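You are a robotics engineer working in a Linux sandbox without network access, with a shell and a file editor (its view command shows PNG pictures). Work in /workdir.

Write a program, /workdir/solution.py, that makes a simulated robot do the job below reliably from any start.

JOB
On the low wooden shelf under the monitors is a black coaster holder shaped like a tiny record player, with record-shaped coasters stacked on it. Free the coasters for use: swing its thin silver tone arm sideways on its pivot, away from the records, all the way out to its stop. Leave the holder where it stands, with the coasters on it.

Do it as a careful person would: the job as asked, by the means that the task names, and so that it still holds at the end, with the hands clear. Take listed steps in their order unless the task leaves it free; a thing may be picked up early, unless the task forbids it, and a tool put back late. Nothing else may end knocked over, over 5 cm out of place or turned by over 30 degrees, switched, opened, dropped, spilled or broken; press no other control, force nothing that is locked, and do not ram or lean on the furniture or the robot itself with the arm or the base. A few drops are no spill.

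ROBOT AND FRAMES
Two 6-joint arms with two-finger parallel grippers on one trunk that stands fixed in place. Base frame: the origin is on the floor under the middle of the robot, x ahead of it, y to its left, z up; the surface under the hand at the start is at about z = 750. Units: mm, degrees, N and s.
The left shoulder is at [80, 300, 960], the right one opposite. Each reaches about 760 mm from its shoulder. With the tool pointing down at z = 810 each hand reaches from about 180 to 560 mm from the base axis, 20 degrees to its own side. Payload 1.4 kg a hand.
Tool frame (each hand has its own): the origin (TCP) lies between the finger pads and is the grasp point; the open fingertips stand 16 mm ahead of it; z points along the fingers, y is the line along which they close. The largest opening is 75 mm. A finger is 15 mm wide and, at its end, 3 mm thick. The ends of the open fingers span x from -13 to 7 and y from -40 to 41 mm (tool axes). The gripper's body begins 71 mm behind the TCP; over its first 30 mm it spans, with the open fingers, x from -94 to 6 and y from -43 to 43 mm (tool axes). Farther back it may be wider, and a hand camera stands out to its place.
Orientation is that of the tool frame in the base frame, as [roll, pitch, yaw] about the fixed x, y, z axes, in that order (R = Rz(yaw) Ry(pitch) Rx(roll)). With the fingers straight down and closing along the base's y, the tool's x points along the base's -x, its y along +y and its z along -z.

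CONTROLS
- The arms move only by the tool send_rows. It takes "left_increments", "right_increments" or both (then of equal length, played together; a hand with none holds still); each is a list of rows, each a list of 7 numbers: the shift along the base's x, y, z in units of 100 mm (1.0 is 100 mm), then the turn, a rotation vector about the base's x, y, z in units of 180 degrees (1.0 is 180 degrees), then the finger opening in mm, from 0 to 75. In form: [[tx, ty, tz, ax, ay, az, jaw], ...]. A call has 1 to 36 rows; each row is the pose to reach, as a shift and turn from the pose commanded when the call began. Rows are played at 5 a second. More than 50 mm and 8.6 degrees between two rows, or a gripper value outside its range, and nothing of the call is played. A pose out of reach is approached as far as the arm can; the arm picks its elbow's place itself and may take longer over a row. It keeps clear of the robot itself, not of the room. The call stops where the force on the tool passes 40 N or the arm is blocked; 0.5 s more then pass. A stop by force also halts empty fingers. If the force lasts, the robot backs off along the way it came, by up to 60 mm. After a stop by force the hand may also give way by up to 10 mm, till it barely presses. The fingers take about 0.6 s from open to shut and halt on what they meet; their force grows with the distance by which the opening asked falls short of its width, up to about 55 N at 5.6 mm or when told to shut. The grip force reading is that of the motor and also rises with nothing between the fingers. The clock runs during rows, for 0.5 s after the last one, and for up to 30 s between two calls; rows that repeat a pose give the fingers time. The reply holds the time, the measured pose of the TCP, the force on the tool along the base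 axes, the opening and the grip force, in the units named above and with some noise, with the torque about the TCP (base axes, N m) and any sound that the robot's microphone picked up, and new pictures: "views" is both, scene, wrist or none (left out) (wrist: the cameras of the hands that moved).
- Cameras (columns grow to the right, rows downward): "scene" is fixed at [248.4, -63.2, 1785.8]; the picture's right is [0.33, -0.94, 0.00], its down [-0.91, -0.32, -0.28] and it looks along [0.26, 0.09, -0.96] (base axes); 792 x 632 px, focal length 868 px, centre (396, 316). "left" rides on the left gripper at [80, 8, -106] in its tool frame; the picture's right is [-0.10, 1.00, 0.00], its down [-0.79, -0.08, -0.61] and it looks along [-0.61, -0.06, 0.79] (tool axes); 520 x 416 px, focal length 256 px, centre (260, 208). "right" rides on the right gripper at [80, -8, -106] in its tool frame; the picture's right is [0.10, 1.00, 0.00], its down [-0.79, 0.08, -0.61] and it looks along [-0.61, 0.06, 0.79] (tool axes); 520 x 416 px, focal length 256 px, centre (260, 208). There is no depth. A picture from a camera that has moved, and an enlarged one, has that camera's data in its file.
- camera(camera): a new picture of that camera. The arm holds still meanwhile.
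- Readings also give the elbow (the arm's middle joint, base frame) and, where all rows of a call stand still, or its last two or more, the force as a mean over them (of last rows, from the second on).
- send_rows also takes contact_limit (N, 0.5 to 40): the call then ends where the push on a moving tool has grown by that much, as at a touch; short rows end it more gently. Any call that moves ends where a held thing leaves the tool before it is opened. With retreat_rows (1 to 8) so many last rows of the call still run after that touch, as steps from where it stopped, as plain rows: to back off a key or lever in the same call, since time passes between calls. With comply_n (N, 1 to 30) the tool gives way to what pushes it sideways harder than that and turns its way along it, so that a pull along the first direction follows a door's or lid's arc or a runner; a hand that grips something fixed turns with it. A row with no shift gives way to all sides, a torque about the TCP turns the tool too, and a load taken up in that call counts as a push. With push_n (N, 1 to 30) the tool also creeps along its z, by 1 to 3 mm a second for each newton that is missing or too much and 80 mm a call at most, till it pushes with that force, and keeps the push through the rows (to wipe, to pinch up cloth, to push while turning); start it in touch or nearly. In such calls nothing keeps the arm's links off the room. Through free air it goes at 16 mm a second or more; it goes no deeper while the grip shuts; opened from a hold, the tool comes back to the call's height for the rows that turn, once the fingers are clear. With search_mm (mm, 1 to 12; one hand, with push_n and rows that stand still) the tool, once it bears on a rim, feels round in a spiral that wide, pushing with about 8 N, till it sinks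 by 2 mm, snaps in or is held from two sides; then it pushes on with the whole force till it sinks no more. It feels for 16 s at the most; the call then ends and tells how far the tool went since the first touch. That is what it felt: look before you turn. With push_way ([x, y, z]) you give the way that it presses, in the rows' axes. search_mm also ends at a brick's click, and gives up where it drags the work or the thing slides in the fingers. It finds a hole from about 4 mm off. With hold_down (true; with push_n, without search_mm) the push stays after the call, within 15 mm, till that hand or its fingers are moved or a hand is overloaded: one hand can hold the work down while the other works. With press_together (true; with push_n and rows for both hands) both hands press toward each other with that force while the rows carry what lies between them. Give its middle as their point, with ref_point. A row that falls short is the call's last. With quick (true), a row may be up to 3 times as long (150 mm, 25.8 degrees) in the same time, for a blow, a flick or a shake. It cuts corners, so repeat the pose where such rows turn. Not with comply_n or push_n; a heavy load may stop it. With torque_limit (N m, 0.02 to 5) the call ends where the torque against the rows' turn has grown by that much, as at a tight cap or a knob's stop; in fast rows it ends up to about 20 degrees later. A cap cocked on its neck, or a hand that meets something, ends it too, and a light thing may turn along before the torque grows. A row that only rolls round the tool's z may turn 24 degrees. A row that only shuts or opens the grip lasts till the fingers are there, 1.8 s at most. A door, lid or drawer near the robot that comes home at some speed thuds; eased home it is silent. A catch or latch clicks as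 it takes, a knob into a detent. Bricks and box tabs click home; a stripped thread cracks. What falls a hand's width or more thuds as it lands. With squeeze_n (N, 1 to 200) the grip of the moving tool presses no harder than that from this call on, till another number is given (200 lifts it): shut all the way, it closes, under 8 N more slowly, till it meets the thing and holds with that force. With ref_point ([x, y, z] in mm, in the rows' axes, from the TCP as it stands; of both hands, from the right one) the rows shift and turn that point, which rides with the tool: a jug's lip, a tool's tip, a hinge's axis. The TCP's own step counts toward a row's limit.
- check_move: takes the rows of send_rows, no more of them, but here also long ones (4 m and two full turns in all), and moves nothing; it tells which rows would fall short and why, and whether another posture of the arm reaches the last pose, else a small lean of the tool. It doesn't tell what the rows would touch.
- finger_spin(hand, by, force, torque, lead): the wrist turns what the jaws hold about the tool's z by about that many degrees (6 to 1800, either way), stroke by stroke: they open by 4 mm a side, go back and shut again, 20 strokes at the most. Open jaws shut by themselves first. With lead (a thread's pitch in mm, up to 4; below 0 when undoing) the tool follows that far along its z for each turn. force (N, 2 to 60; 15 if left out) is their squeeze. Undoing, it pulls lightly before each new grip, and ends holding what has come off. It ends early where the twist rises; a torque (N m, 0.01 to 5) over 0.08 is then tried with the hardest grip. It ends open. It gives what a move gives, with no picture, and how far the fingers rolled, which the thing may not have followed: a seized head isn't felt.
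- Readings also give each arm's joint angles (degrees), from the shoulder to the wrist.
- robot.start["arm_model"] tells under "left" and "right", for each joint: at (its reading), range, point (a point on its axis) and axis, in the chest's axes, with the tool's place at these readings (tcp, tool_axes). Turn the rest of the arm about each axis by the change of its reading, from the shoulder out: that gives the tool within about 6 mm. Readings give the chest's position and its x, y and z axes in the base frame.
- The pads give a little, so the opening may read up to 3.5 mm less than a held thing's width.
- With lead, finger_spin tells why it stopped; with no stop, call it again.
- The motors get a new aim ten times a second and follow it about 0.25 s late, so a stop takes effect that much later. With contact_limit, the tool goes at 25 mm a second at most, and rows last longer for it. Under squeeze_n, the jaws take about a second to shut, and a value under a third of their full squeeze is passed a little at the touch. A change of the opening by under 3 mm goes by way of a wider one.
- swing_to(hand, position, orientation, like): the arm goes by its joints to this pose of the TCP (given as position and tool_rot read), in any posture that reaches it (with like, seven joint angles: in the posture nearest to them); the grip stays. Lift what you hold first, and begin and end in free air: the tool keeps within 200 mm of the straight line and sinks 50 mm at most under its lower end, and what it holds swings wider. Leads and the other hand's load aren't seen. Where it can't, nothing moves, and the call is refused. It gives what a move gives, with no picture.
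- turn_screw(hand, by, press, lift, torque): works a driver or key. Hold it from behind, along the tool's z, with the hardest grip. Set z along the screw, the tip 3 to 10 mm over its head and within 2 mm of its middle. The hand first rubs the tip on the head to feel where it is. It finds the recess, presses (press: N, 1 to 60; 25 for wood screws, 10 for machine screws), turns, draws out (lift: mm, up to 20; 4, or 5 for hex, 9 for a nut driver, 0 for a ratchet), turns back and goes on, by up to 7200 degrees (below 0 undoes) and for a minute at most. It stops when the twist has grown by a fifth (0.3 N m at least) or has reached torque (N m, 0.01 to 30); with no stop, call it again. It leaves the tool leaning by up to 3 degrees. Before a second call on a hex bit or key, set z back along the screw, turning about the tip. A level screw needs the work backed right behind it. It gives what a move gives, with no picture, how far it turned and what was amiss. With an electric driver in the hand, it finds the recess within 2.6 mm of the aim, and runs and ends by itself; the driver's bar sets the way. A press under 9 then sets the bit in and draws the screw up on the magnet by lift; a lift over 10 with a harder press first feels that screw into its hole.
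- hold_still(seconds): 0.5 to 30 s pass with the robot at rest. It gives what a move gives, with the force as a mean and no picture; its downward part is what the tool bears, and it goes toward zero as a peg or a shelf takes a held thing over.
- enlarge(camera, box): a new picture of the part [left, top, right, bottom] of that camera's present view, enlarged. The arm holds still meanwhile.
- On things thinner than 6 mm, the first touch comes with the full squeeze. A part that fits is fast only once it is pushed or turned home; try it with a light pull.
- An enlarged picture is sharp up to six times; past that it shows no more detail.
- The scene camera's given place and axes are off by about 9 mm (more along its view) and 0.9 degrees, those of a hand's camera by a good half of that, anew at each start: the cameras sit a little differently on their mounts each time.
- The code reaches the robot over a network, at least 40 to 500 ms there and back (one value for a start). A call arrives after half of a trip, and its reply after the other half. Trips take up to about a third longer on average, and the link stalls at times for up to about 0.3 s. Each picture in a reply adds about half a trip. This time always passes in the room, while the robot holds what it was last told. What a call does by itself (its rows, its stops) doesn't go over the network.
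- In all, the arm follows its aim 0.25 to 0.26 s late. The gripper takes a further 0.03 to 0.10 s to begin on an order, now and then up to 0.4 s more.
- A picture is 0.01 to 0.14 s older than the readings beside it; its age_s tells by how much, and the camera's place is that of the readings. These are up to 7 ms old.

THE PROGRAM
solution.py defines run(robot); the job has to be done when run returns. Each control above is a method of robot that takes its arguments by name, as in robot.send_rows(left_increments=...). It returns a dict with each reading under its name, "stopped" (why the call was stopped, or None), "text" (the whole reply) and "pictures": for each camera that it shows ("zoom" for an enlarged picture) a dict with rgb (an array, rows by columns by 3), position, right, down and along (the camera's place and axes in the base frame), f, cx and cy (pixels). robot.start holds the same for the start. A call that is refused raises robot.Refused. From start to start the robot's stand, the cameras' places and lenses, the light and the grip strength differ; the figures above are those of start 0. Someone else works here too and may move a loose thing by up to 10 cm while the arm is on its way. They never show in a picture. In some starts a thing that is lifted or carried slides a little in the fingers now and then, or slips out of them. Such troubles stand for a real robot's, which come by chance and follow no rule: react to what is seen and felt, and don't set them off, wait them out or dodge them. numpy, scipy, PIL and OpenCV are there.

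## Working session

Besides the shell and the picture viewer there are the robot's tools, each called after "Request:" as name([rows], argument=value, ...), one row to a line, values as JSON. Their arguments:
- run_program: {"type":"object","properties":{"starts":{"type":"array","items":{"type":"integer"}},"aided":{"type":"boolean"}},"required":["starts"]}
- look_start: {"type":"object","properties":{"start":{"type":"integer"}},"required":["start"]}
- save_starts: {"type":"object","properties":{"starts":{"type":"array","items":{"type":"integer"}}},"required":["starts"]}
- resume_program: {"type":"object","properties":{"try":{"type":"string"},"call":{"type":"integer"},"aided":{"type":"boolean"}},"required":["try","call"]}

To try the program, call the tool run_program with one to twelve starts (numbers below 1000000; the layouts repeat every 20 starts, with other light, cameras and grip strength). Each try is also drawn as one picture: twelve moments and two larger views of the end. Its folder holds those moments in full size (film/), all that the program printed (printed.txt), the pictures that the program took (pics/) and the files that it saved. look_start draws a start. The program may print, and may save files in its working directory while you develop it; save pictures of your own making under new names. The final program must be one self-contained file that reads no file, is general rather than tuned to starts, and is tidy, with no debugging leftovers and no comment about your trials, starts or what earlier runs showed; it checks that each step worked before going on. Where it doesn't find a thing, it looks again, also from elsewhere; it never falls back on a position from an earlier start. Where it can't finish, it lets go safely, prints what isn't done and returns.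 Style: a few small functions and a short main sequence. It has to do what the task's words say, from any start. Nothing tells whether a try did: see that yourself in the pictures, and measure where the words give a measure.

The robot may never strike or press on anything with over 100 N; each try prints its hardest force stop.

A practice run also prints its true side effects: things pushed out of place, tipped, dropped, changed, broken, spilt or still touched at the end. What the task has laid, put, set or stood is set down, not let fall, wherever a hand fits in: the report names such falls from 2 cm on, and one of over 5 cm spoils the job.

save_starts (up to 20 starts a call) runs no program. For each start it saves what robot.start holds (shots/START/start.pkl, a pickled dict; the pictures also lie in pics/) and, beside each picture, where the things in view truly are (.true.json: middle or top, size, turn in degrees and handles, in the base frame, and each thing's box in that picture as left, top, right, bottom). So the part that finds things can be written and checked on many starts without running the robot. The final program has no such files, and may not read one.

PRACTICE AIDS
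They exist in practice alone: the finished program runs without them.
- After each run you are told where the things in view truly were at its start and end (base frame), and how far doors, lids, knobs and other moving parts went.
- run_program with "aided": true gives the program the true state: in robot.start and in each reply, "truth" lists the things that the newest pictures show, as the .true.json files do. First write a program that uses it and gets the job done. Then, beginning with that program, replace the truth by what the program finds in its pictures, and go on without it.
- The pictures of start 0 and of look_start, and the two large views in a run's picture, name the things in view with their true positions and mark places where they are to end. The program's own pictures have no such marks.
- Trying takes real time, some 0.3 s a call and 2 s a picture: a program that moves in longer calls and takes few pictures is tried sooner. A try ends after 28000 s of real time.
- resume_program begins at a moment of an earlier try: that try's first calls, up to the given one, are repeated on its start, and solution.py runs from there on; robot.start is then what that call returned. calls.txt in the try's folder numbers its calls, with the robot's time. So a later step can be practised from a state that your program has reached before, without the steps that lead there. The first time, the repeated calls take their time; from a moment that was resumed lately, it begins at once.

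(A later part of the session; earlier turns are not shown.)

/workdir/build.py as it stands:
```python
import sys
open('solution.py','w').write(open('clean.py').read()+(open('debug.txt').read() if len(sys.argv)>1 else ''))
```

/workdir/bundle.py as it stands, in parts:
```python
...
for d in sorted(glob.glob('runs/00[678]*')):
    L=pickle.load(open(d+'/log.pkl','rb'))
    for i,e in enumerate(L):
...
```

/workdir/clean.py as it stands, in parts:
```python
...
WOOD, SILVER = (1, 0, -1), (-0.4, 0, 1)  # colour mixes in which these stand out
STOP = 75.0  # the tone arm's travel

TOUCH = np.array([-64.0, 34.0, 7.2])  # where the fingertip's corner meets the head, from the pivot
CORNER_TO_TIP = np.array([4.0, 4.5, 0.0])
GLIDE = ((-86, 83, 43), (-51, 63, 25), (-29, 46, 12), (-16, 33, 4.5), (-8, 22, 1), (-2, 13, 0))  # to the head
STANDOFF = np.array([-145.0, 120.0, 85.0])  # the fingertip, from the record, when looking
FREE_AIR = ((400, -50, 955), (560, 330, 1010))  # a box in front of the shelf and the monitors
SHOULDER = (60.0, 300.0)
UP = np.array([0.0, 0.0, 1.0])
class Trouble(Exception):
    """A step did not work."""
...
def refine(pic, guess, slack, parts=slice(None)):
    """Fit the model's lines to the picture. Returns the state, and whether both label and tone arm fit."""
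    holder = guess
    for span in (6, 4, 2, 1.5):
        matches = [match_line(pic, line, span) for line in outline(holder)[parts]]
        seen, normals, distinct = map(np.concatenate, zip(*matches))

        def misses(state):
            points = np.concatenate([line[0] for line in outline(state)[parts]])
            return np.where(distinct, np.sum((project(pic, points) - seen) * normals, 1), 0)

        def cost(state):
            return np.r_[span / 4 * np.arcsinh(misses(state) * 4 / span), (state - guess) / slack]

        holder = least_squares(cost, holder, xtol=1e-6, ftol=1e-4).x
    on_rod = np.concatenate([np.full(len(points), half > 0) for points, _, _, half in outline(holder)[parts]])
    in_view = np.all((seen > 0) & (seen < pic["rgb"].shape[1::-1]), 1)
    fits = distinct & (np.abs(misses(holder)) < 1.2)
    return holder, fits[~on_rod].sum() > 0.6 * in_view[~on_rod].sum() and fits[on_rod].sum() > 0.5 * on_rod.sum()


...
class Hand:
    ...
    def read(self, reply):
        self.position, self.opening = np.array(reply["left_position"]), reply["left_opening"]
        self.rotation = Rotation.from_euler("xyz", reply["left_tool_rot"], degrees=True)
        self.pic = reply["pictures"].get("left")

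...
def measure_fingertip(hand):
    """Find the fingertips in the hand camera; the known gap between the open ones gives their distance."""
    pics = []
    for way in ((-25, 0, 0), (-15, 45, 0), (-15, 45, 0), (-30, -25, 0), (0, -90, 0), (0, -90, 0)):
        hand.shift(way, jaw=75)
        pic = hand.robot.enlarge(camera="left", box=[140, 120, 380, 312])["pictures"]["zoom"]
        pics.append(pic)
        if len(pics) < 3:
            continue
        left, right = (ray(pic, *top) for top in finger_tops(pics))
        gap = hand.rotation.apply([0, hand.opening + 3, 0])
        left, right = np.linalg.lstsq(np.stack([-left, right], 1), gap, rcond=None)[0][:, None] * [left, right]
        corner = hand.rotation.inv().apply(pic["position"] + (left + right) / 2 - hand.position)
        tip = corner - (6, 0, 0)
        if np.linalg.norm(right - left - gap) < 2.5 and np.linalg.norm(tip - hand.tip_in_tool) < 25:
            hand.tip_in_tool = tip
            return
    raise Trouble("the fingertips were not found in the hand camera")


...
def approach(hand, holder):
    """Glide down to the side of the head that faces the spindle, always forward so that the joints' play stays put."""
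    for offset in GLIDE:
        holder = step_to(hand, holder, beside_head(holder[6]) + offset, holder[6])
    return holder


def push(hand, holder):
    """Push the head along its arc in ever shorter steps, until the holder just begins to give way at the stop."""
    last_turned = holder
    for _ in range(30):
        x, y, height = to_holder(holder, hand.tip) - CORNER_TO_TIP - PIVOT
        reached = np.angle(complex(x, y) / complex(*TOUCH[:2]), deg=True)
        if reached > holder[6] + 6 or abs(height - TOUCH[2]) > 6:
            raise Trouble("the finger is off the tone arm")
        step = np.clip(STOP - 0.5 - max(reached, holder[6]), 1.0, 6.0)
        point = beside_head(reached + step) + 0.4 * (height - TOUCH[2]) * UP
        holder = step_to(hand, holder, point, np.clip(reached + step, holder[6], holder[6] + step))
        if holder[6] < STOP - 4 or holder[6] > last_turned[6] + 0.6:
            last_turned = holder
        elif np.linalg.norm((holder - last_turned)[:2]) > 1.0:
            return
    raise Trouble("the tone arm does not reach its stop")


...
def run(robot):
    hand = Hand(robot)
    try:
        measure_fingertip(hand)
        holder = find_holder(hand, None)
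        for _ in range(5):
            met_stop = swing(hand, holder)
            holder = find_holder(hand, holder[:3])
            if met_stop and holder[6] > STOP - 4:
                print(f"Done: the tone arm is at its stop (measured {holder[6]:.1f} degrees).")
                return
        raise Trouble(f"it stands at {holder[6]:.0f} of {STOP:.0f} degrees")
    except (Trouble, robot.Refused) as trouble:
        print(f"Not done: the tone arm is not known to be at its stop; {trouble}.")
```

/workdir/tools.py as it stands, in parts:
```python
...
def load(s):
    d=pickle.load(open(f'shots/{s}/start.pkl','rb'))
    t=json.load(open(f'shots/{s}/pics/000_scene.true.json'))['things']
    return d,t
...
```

Request:
run_program(starts=[7,6], aided=true)

```text
start 7: the program ran to its end; ended at 68 s after 48 calls; force stops 0; side effects: none; picture: runs/011_start7/film.png
truly, at the start (base frame, mm): tone arm middle [660.0, -3.0, 902.0], turned to 0.0 degrees (shut 0.0, open 75.0); cord sleeve middle [366.0, 349.0, 758.0], turned -87.0 degrees; headphone lead middle [453.0, 353.0, 758.0]; keyboard keypad enter key middle [437.0, -209.0, 759.0], slid to -0.0 (shut 0.0, open 2.0); keyboard keypad dot key middle [429.0, -190.0, 759.0], slid to -0.0 (shut 0.0, open 2.0); keyboard keypad plus key middle [474.0, -211.0, 759.0], slid to -0.0 (shut 0.0, open 2.0); keyboard keypad three key middle [447.0, -191.0, 759.0], slid to -0.0 (shut 0.0, open 2.0); upright mouse middle [498.0, -395.0, 792.0], turned -102.0 degrees; mouse mat middle [496.0, -363.0, 751.0], turned -94.0 degrees; keyboard control key middle [450.0, 184.0, 759.0], slid to -0.0 (shut 0.0, open 2.0); keyboard keypad six key middle [466.0, -192.0, 759.0], slid to -0.0 (shut 0.0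, open 2.0); keyboard keypad minus key middle [502.0, -213.0, 759.0], slid to -0.0 (shut 0.0, open 2.0); keyboard keypad two key middle [448.0, -173.0, 759.0], slid to -0.0 (shut 0.0, open 2.0); keyboard keypad nine key middle [484.0, -193.0, 759.0], slid to -0.0 (shut 0.0, open 2.0); keyboard keypad zero key middle [430.0, -163.0, 759.0], slid to -0.0 (shut 0.0, open 2.0); keyboard shift key middle [468.0, 176.0, 759.0], slid to -0.0 (shut 0.0, open 2.0)
truly, at the end (base frame, mm): tone arm middle [680.0, -47.0, 902.0], turned to 75.0 degrees (shut 0.0, open 75.0); keyboard keypad enter key middle [437.0, -209.0, 759.0], slid to -0.0 (shut 0.0, open 2.0); keyboard keypad dot key middle [429.0, -190.0, 759.0], slid to -0.0 (shut 0.0, open 2.0); keyboard keypad plus key middle [474.0, -211.0, 759.0], slid to -0.0 (shut 0.0, open 2.0); keyboard keypad three key middle [447.0, -191.0, 759.0], slid to -0.0 (shut 0.0, open 2.0); upright mouse middle [498.0, -395.0, 792.0], turned -102.0 degrees; mouse mat middle [496.0, -363.0, 751.0], turned -94.0 degrees; keyboard keypad six key middle [466.0, -192.0, 759.0], slid to -0.0 (shut 0.0, open 2.0); keyboard keypad minus key middle [502.0, -213.0, 759.0], slid to -0.0 (shut 0.0, open 2.0); keyboard keypad two key middle [448.0, -173.0, 759.0], slid to -0.0 (shut 0.0, open 2.0); keyboard keypad nine key middle [484.0, -193.0, 759.0], slid to -0.0 (shut 0.0, open 2.0); keyboard keypad zero key middle [430.0, -163.0, 759.0], slid to -0.0 (shut 0.0, open 2.0); keyboard keypad five key middle [467.0, -174.0, 759.0], slid to -0.0 (shut 0.0, open 2.0); keyboard play key middle [518.0, -214.0, 759.0], slid to -0.0 (shut 0.0, open 2.0); keyboard keypad eight key middle [485.0, -175.0, 759.0], slid to -0.0 (shut 0.0, open 2.0); keyboard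 keypad one key middle [449.0, -154.0, 759.0], slid to -0.0 (shut 0.0, open 2.0)
truly, parts that move: tone arm turns from 0 (shut) to 75 (open) degrees: 0 at the start, 0 to 75 on the way, 75 at the end; keyboard keypad enter key slides from 0 (shut) to 2 (open) mm: -0 at the start, -0 to -0 on the way, -0 at the end; keyboard keypad dot key slides from 0 (shut) to 2 (open) mm: -0 at the start, -0 to -0 on the way, -0 at the end; keyboard keypad plus key slides from 0 (shut) to 2 (open) mm: -0 at the start, -0 to -0 on the way, -0 at the end; keyboard keypad three key slides from 0 (shut) to 2 (open) mm: -0 at the start, -0 to -0 on the way, -0 at the end; keyboard control key slides from 0 (shut) to 2 (open) mm: -0 at the start, -0 to -0 on the way, -0 at the end; keyboard keypad six key slides from 0 (shut) to 2 (open) mm: -0 at the start, -0 to -0 on the way, -0 at the end; keyboard keypad minus key slides from 0 (shut) to 2 (open) mm: -0 at the start, -0 to -0 on the way, -0 at the end
tip [-10.1  -0.   21.2]
attempt 1 [647.   29.1 902.   -1.8  -1.7  -0.6  -0.1]
Done: the tone arm is at its stop (measured 75.1 degrees).

start 6: the program ran to its end; ended at 79 s after 53 calls; force stops 0; side effects: none; picture: runs/011_start6/film.png
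truly, at the start (base frame, mm): tone arm middle [710.0, 47.0, 902.0], turned to 0.0 degrees (shut 0.0, open 75.0); cord sleeve middle [416.0, 399.0, 758.0], turned -87.0 degrees; keyboard control key middle [500.0, 234.0, 759.0], slid to -0.0 (shut 0.0, open 2.0); keyboard function key middle [498.0, 208.0, 759.0], slid to -0.0 (shut 0.0, open 2.0); keyboard shift key middle [518.0, 226.0, 759.0], slid to -0.0 (shut 0.0, open 2.0); upright mouse middle [548.0, -345.0, 792.0], turned -102.0 degrees; headphone lead middle [503.0, 403.0, 758.0]; keyboard alt key middle [497.0, 185.0, 759.0], slid to -0.0 (shut 0.0, open 2.0); upper mouse button middle [574.0, -358.0, 813.0], slid to -0.0 (shut 0.0, open 1.0); mouse mat middle [546.0, -313.0, 751.0], turned -94.0 degrees; keyboard caps lock key middle [537.0, 229.0, 759.0], slid to -0.0 (shut 0.0, open 2.0); keyboard z key middle [516.0, 196.0, 759.0], slid to -0.0 (shut 0.0, open 2.0); keyboard a key middle [535.0, 204.0, 759.0], slid to -0.0 (shut 0.0, open 2.0); keyboard keypad enter key middle [487.0, -159.0, 759.0], slid to -0.0 (shut 0.0, open 2.0); keyboard x key middle [515.0, 177.0, 759.0], slid to -0.0 (shut 0.0, open 2.0); keyboard tab key middle [555.0, 231.0, 759.0], slid to -0.0 (shut 0.0, open 2.0)
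truly, at the end (base frame, mm): tone arm middle [707.0, -24.0, 902.0], turned to 75.0 degrees (shut 0.0, open 75.0); upright mouse middle [548.0, -345.0, 792.0], turned -102.0 degrees; upper mouse button middle [574.0, -358.0, 813.0], slid to -0.0 (shut 0.0, open 1.0); mouse mat middle [546.0, -313.0, 751.0], turned -94.0 degrees; keyboard keypad enter key middle [487.0, -159.0, 759.0], slid to -0.0 (shut 0.0, open 2.0); keyboard keypad dot key middle [479.0, -140.0, 759.0], slid to -0.0 (shut 0.0, open 2.0); record coaster middle [695.0, 58.0, 890.0], turned -89.0 degrees; record coaster middle [695.0, 60.0, 888.0], turned -129.0 degrees; record coaster middle [695.0, 60.0, 885.0], turned -169.0 degrees; coaster holder middle [693.0, 56.0, 886.0], turned -98.0 degrees; keyboard keypad three key middle [497.0, -141.0, 759.0], slid to -0.0 (shut 0.0, open 2.0); keyboard keypad plus key middle [524.0, -161.0, 759.0], slid to -0.0 (shut 0.0, open 2.0); keyboard s key middle [534.0, 185.0, 759.0], slid to -0.0 (shut 0.0, open 2.0); keyboard w key middle [553.0, 189.0, 759.0], slid to -0.0 (shut 0.0, open 2.0); keyboard e key middle [552.0, 171.0, 759.0], slid to -0.0 (shut 0.0, open 2.0); keyboard d key middle [533.0, 167.0, 759.0], slid to -0.0 (shut 0.0, open 2.0)
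truly, parts that move: tone arm turns from 0 (shut) to 75 (open) degrees: 0 at the start, 0 to 75 on the way, 75 at the end; keyboard control key slides from 0 (shut) to 2 (open) mm: -0 at the start, -0 to -0 on the way, -0 at the end; keyboard function key slides from 0 (shut) to 2 (open) mm: -0 at the start, -0 to -0 on the way, -0 at the end; keyboard shift key slides from 0 (shut) to 2 (open) mm: -0 at the start, -0 to -0 on the way, -0 at the end; keyboard alt key slides from 0 (shut) to 2 (open) mm: -0 at the start, -0 to -0 on the way, -0 at the end; upper mouse button slides from 0 (shut) to 1 (open) mm: -0 at the start, -0 to -0 on the way, -0 at the end; keyboard caps lock key slides from 0 (shut) to 2 (open) mm: -0 at the start, -0 to -0 on the way, -0 at the end; keyboard z key slides from 0 (shut) to 2 (open) mm: -0 at the start, -0 to -0 on the way, -0 at the end
tip [-1.6  2.3 18. ]
attempt 1 [701.7  90.9 893.3  -1.4   0.6   0.8   0.5]
Backing off: the holder has moved.
attempt 2 [698.7  53.7 894.2  -0.9   0.4  -7.4  -0. ]
Done: the tone arm is at its stop (measured 76.9 degrees).
```

```bash
cd /workdir && python3 - <<'E'
import glob,pickle,numpy as np
print([round(float(np.linalg.norm((L[-2]['h']-L[6]['h'])[:2])),1) for L in (pickle.load(open(d+'/log.pkl','rb')) for d in sorted(glob.glob('runs/00[89]*'))) if len(L)>10])
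s=open('clean.py').read()
def rep(a,b):
    global s
    assert s.count(a)==1,a
    s=s.replace(a,b)
rep('''    last_turned = holder
    for _ in range(30):''','''    first = last_turned = holder
    for _ in range(30):''')
rep('''        if holder[6] < STOP - 4 or holder[6] > last_turned[6] + 0.6:''','''        if np.linalg.norm((holder - first)[:2]) > 12:
            raise Trouble("the holder is being dragged along")
        if holder[6] < NEAR_STOP or holder[6] > last_turned[6] + 0.6:''')
rep('''STOP = 75.0  # the tone arm's travel
''','''STOP, NEAR_STOP = 75.0, 71.0  # the tone arm's travel, and the least that a picture may read there
''')
rep('''            if met_stop and holder[6] > STOP - 4:
                print(f"Done: the tone arm is at its stop (measured {holder[6]:.1f} degrees).")''','''            if met_stop and holder[6] > NEAR_STOP:
                print("Done: the tone arm is out at its stop.")''')
rep("for _ in range(5):","for _ in range(4):")
rep('''Returns the state, and whether both label and tone arm fit."""''','''Returns the state, and whether both holder and tone arm fit."""''')
rep('''    """Fit the model's lines to the picture. Returns''','''    """Fit the model's lines to the picture, from a guess good to within slack.

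    Returns''')
rep('''whether both holder and tone arm fit."""''','''whether both the holder and its tone arm fit.
    """''')
rep('''        corner = hand.rotation.inv().apply(pic["position"] + (left + right) / 2 - hand.position)
        tip = corner - (6, 0, 0)
''','''        tip = hand.rotation.inv().apply(pic["position"] + (left + right) / 2 - hand.position) - (TIP_WIDTH / 2, 0, 0)
''')
rep("hand.opening + 3, 0]","hand.opening + TIP_THICKNESS, 0]")
rep('''CORNER_TO_TIP = np.array([4.0, 4.5, 0.0])
''','''CORNER_TO_TIP = np.array([4.0, 4.5, 0.0])  # from that corner to the fingertip's middle
TIP_WIDTH, TIP_THICKNESS = 12.0, 3.0
''')
rep('''SHOULDER = (60.0, 300.0)''','''SHOULDER = (60.0, 300.0)  # the upright axis that the left arm swings about''')
rep('''"""Glide down to the side of the head that faces the spindle, always forward so that the joints' play stays put."""''','''"""Glide down beside the head, always outward from the shoulder so that the joints' play stays taken up."""''')
open('clean.py','w').write(s)
E
python3 build.py; python3 -m pyflakes solution.py 2>&1 | head; awk 'length>120{print FILENAME": "FNR" "length}' solution.py; wc -l solution.py; sed -n '1,32p;215,345p' solution.py
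```

```text
[4.6, 10.1, 1.4, 3.6, 4.8, 4.1, 3.5, 3.5, 5.2, 0.7]
python3.13: No module named pyflakes
350 solution.py
"""Swing the coaster holder's tone arm out to its stop with the shut fingers of the left hand.

The arm's readings are too far off for so thin a part, so every step is steered by the hand camera,
in which both the fingertip and the holder are measured.
"""
import cv2
import numpy as np
from scipy.ndimage import gaussian_filter1d, map_coordinates
from scipy.optimize import least_squares
from scipy.spatial.transform import Rotation

# The holder's own frame (mm): origin in the middle of the top record, z up, x toward its back.
# A holder state is [position (3), rotation vector (3, degrees), tone arm angle] in the base frame.
RINGS = ((12.1, (1, 0, -1)), (18.05, (0, 1, 0)), (24.6, (0, -1, 0)))  # label: radius, colour mix that rises there
EDGE = np.array([(-52, -64.9, -7.6), (20, -64.9, -7.6)])  # the base plate's right edge
PIVOT = np.array([40.5, -56.6, 0.0])
RODS = np.array([[(-11.6, 1.6, 10.5), (-39.2, 7.2, 9.9)], [(-45.9, 11, 9.5), (-57.7, 22.4, 9.3)]])  # from the pivot
ROD_RADIUS = 2.75
WOOD, SILVER = (1, 0, -1), (-0.4, 0, 1)  # colour mixes in which these stand out
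STOP, NEAR_STOP = 75.0, 71.0  # the tone arm's travel, and the least that a picture may read there

TOUCH = np.array([-64.0, 34.0, 7.2])  # where the fingertip's corner meets the head, from the pivot
CORNER_TO_TIP = np.array([4.0, 4.5, 0.0])  # from that corner to the fingertip's middle
TIP_WIDTH, TIP_THICKNESS = 12.0, 3.0
GLIDE = ((-86, 83, 43), (-51, 63, 25), (-29, 46, 12), (-16, 33, 4.5), (-8, 22, 1), (-2, 13, 0))  # to the head
STANDOFF = np.array([-145.0, 120.0, 85.0])  # the fingertip, from the record, when looking
FREE_AIR = ((400, -50, 955), (560, 330, 1010))  # a box in front of the shelf and the monitors
SHOULDER = (60.0, 300.0)  # the upright axis that the left arm swings about
UP = np.array([0.0, 0.0, 1.0])


class Trouble(Exception):
class Hand:
    """The left hand: its latest readings and picture, and the turn that it was last told to take."""

    def __init__(self, robot):
        self.robot, self.tip_in_tool = robot, np.array([1.0, 0.0, 16.0])
        self.read(robot.start)
        self.aim = self.rotation

    def read(self, reply):
        self.position, self.opening = np.array(reply["left_position"]), reply["left_opening"]
        self.rotation = Rotation.from_euler("xyz", reply["left_tool_rot"], degrees=True)
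        self.pic = reply["pictures"].get("left")

    @property
    def tip(self):
        return self.position + self.rotation.apply(self.tip_in_tool)

    def shift(self, by, aim=None, jaw=0, views="none"):
        """Shift the fingertip, turning the hand to a new aim on the way if one is given."""
        aim = self.aim if aim is None else aim
        twist = (aim * self.aim.inv()).as_rotvec(degrees=True)
        by = by + self.aim.apply(self.tip_in_tool) - aim.apply(self.tip_in_tool)
        count = int(max(np.linalg.norm(by) / 20, np.linalg.norm(twist) / 7)) + 2
        rows = [[*(by * part / 100), *(twist * part / 180), jaw] for part in [*np.arange(1, count + 1) / count, 1]]
        reply = self.robot.send_rows(left_increments=rows, views=views)
        self.read(reply)
        self.aim = self.rotation if reply["stopped"] else aim
        if reply["stopped"]:
            raise Trouble(f"the arm was stopped ({reply['stopped']})")

    def go(self, point):
        """Bring the fingertip to a point and look: fingers slanting ahead and to the right, camera beside them."""
        heading = np.degrees(np.arctan2(point[1] - SHOULDER[1], point[0] - SHOULDER[0]))
        self.shift(point - self.tip, Rotation.from_euler("ZYZ", [heading - 18, 120, 100], degrees=True), views="wrist")


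def measure_fingertip(hand):
    """Find the fingertips in the hand camera; the known gap between the open ones gives their distance."""
    pics = []
    for way in ((-25, 0, 0), (-15, 45, 0), (-15, 45, 0), (-30, -25, 0), (0, -90, 0), (0, -90, 0)):
        hand.shift(way, jaw=75)
        pic = hand.robot.enlarge(camera="left", box=[140, 120, 380, 312])["pictures"]["zoom"]
        pics.append(pic)
        if len(pics) < 3:
            continue
        left, right = (ray(pic, *top) for top in finger_tops(pics))
        gap = hand.rotation.apply([0, hand.opening + TIP_THICKNESS, 0])
        left, right = np.linalg.lstsq(np.stack([-left, right], 1), gap, rcond=None)[0][:, None] * [left, right]
        tip = hand.rotation.inv().apply(pic["position"] + (left + right) / 2 - hand.position) - (TIP_WIDTH / 2, 0, 0)
        if np.linalg.norm(right - left - gap) < 2.5 and np.linalg.norm(tip - hand.tip_in_tool) < 25:
            hand.tip_in_tool = tip
            return
    raise Trouble("the fingertips were not found in the hand camera")


def find_holder(hand, place):
    """Look at the holder from in front of the shelf, stepping aside for other views until it is seen."""
    for aside in (0, 0, 70, -70, 150, -150):
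        if place is None:
            place = rough_place(hand.robot)
        lookout = np.mean(FREE_AIR, 0) if place is None else place + STANDOFF
        hand.go(np.clip(lookout + (0, aside, 0), *FREE_AIR))
        holder = observe(hand.pic)
        if holder is not None:
            return holder
        place = find_label(hand.pic)
    raise Trouble("the coaster holder was not found")


def step_to(hand, holder, point, angle):
    """Move the fingertip to a point of the holder's frame and measure again, expecting the tone arm at this angle."""
    hand.go(to_base(holder, point))
    now = observe(hand.pic, np.r_[holder[:6], angle])
    if now is None:
        raise Trouble("the holder is out of sight")
    if np.linalg.norm(now[:3] - holder[:3]) > 15:
        raise Trouble("the holder has moved")
    if np.linalg.norm(to_holder(now, hand.tip) - point) > 25:
        raise Trouble("the hand did not get there")
    return now


def approach(hand, holder):
    """Glide down beside the head, always outward from the shoulder so that the joints' play stays taken up."""
    for offset in GLIDE:
        holder = step_to(hand, holder, beside_head(holder[6]) + offset, holder[6])
    return holder


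def push(hand, holder):
    """Push the head along its arc in ever shorter steps, until the holder just begins to give way at the stop."""
    first = last_turned = holder
    for _ in range(30):
        x, y, height = to_holder(holder, hand.tip) - CORNER_TO_TIP - PIVOT
        reached = np.angle(complex(x, y) / complex(*TOUCH[:2]), deg=True)
        if reached > holder[6] + 6 or abs(height - TOUCH[2]) > 6:
            raise Trouble("the finger is off the tone arm")
        step = np.clip(STOP - 0.5 - max(reached, holder[6]), 1.0, 6.0)
        point = beside_head(reached + step) + 0.4 * (height - TOUCH[2]) * UP
        holder = step_to(hand, holder, point, np.clip(reached + step, holder[6], holder[6] + step))
        if np.linalg.norm((holder - first)[:2]) > 12:
            raise Trouble("the holder is being dragged along")
        if holder[6] < NEAR_STOP or holder[6] > last_turned[6] + 0.6:
            last_turned = holder
        elif np.linalg.norm((holder - last_turned)[:2]) > 1.0:
            return
    raise Trouble("the tone arm does not reach its stop")


def swing(hand, holder):
    """One go at the tone arm, ending up and away from it. Tells whether it met its stop."""
    try:
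        push(hand, approach(hand, holder))
        return True
    except Trouble as trouble:
        print(f"Backing off: {trouble}.")
        return False
    finally:
        hand.shift((-6, 10, 20))
        hand.shift((-60, 50, 18))


def run(robot):
    hand = Hand(robot)
    try:
        measure_fingertip(hand)
        holder = find_holder(hand, None)
        for _ in range(4):
            met_stop = swing(hand, holder)
            holder = find_holder(hand, holder[:3])
            if met_stop and holder[6] > NEAR_STOP:
```

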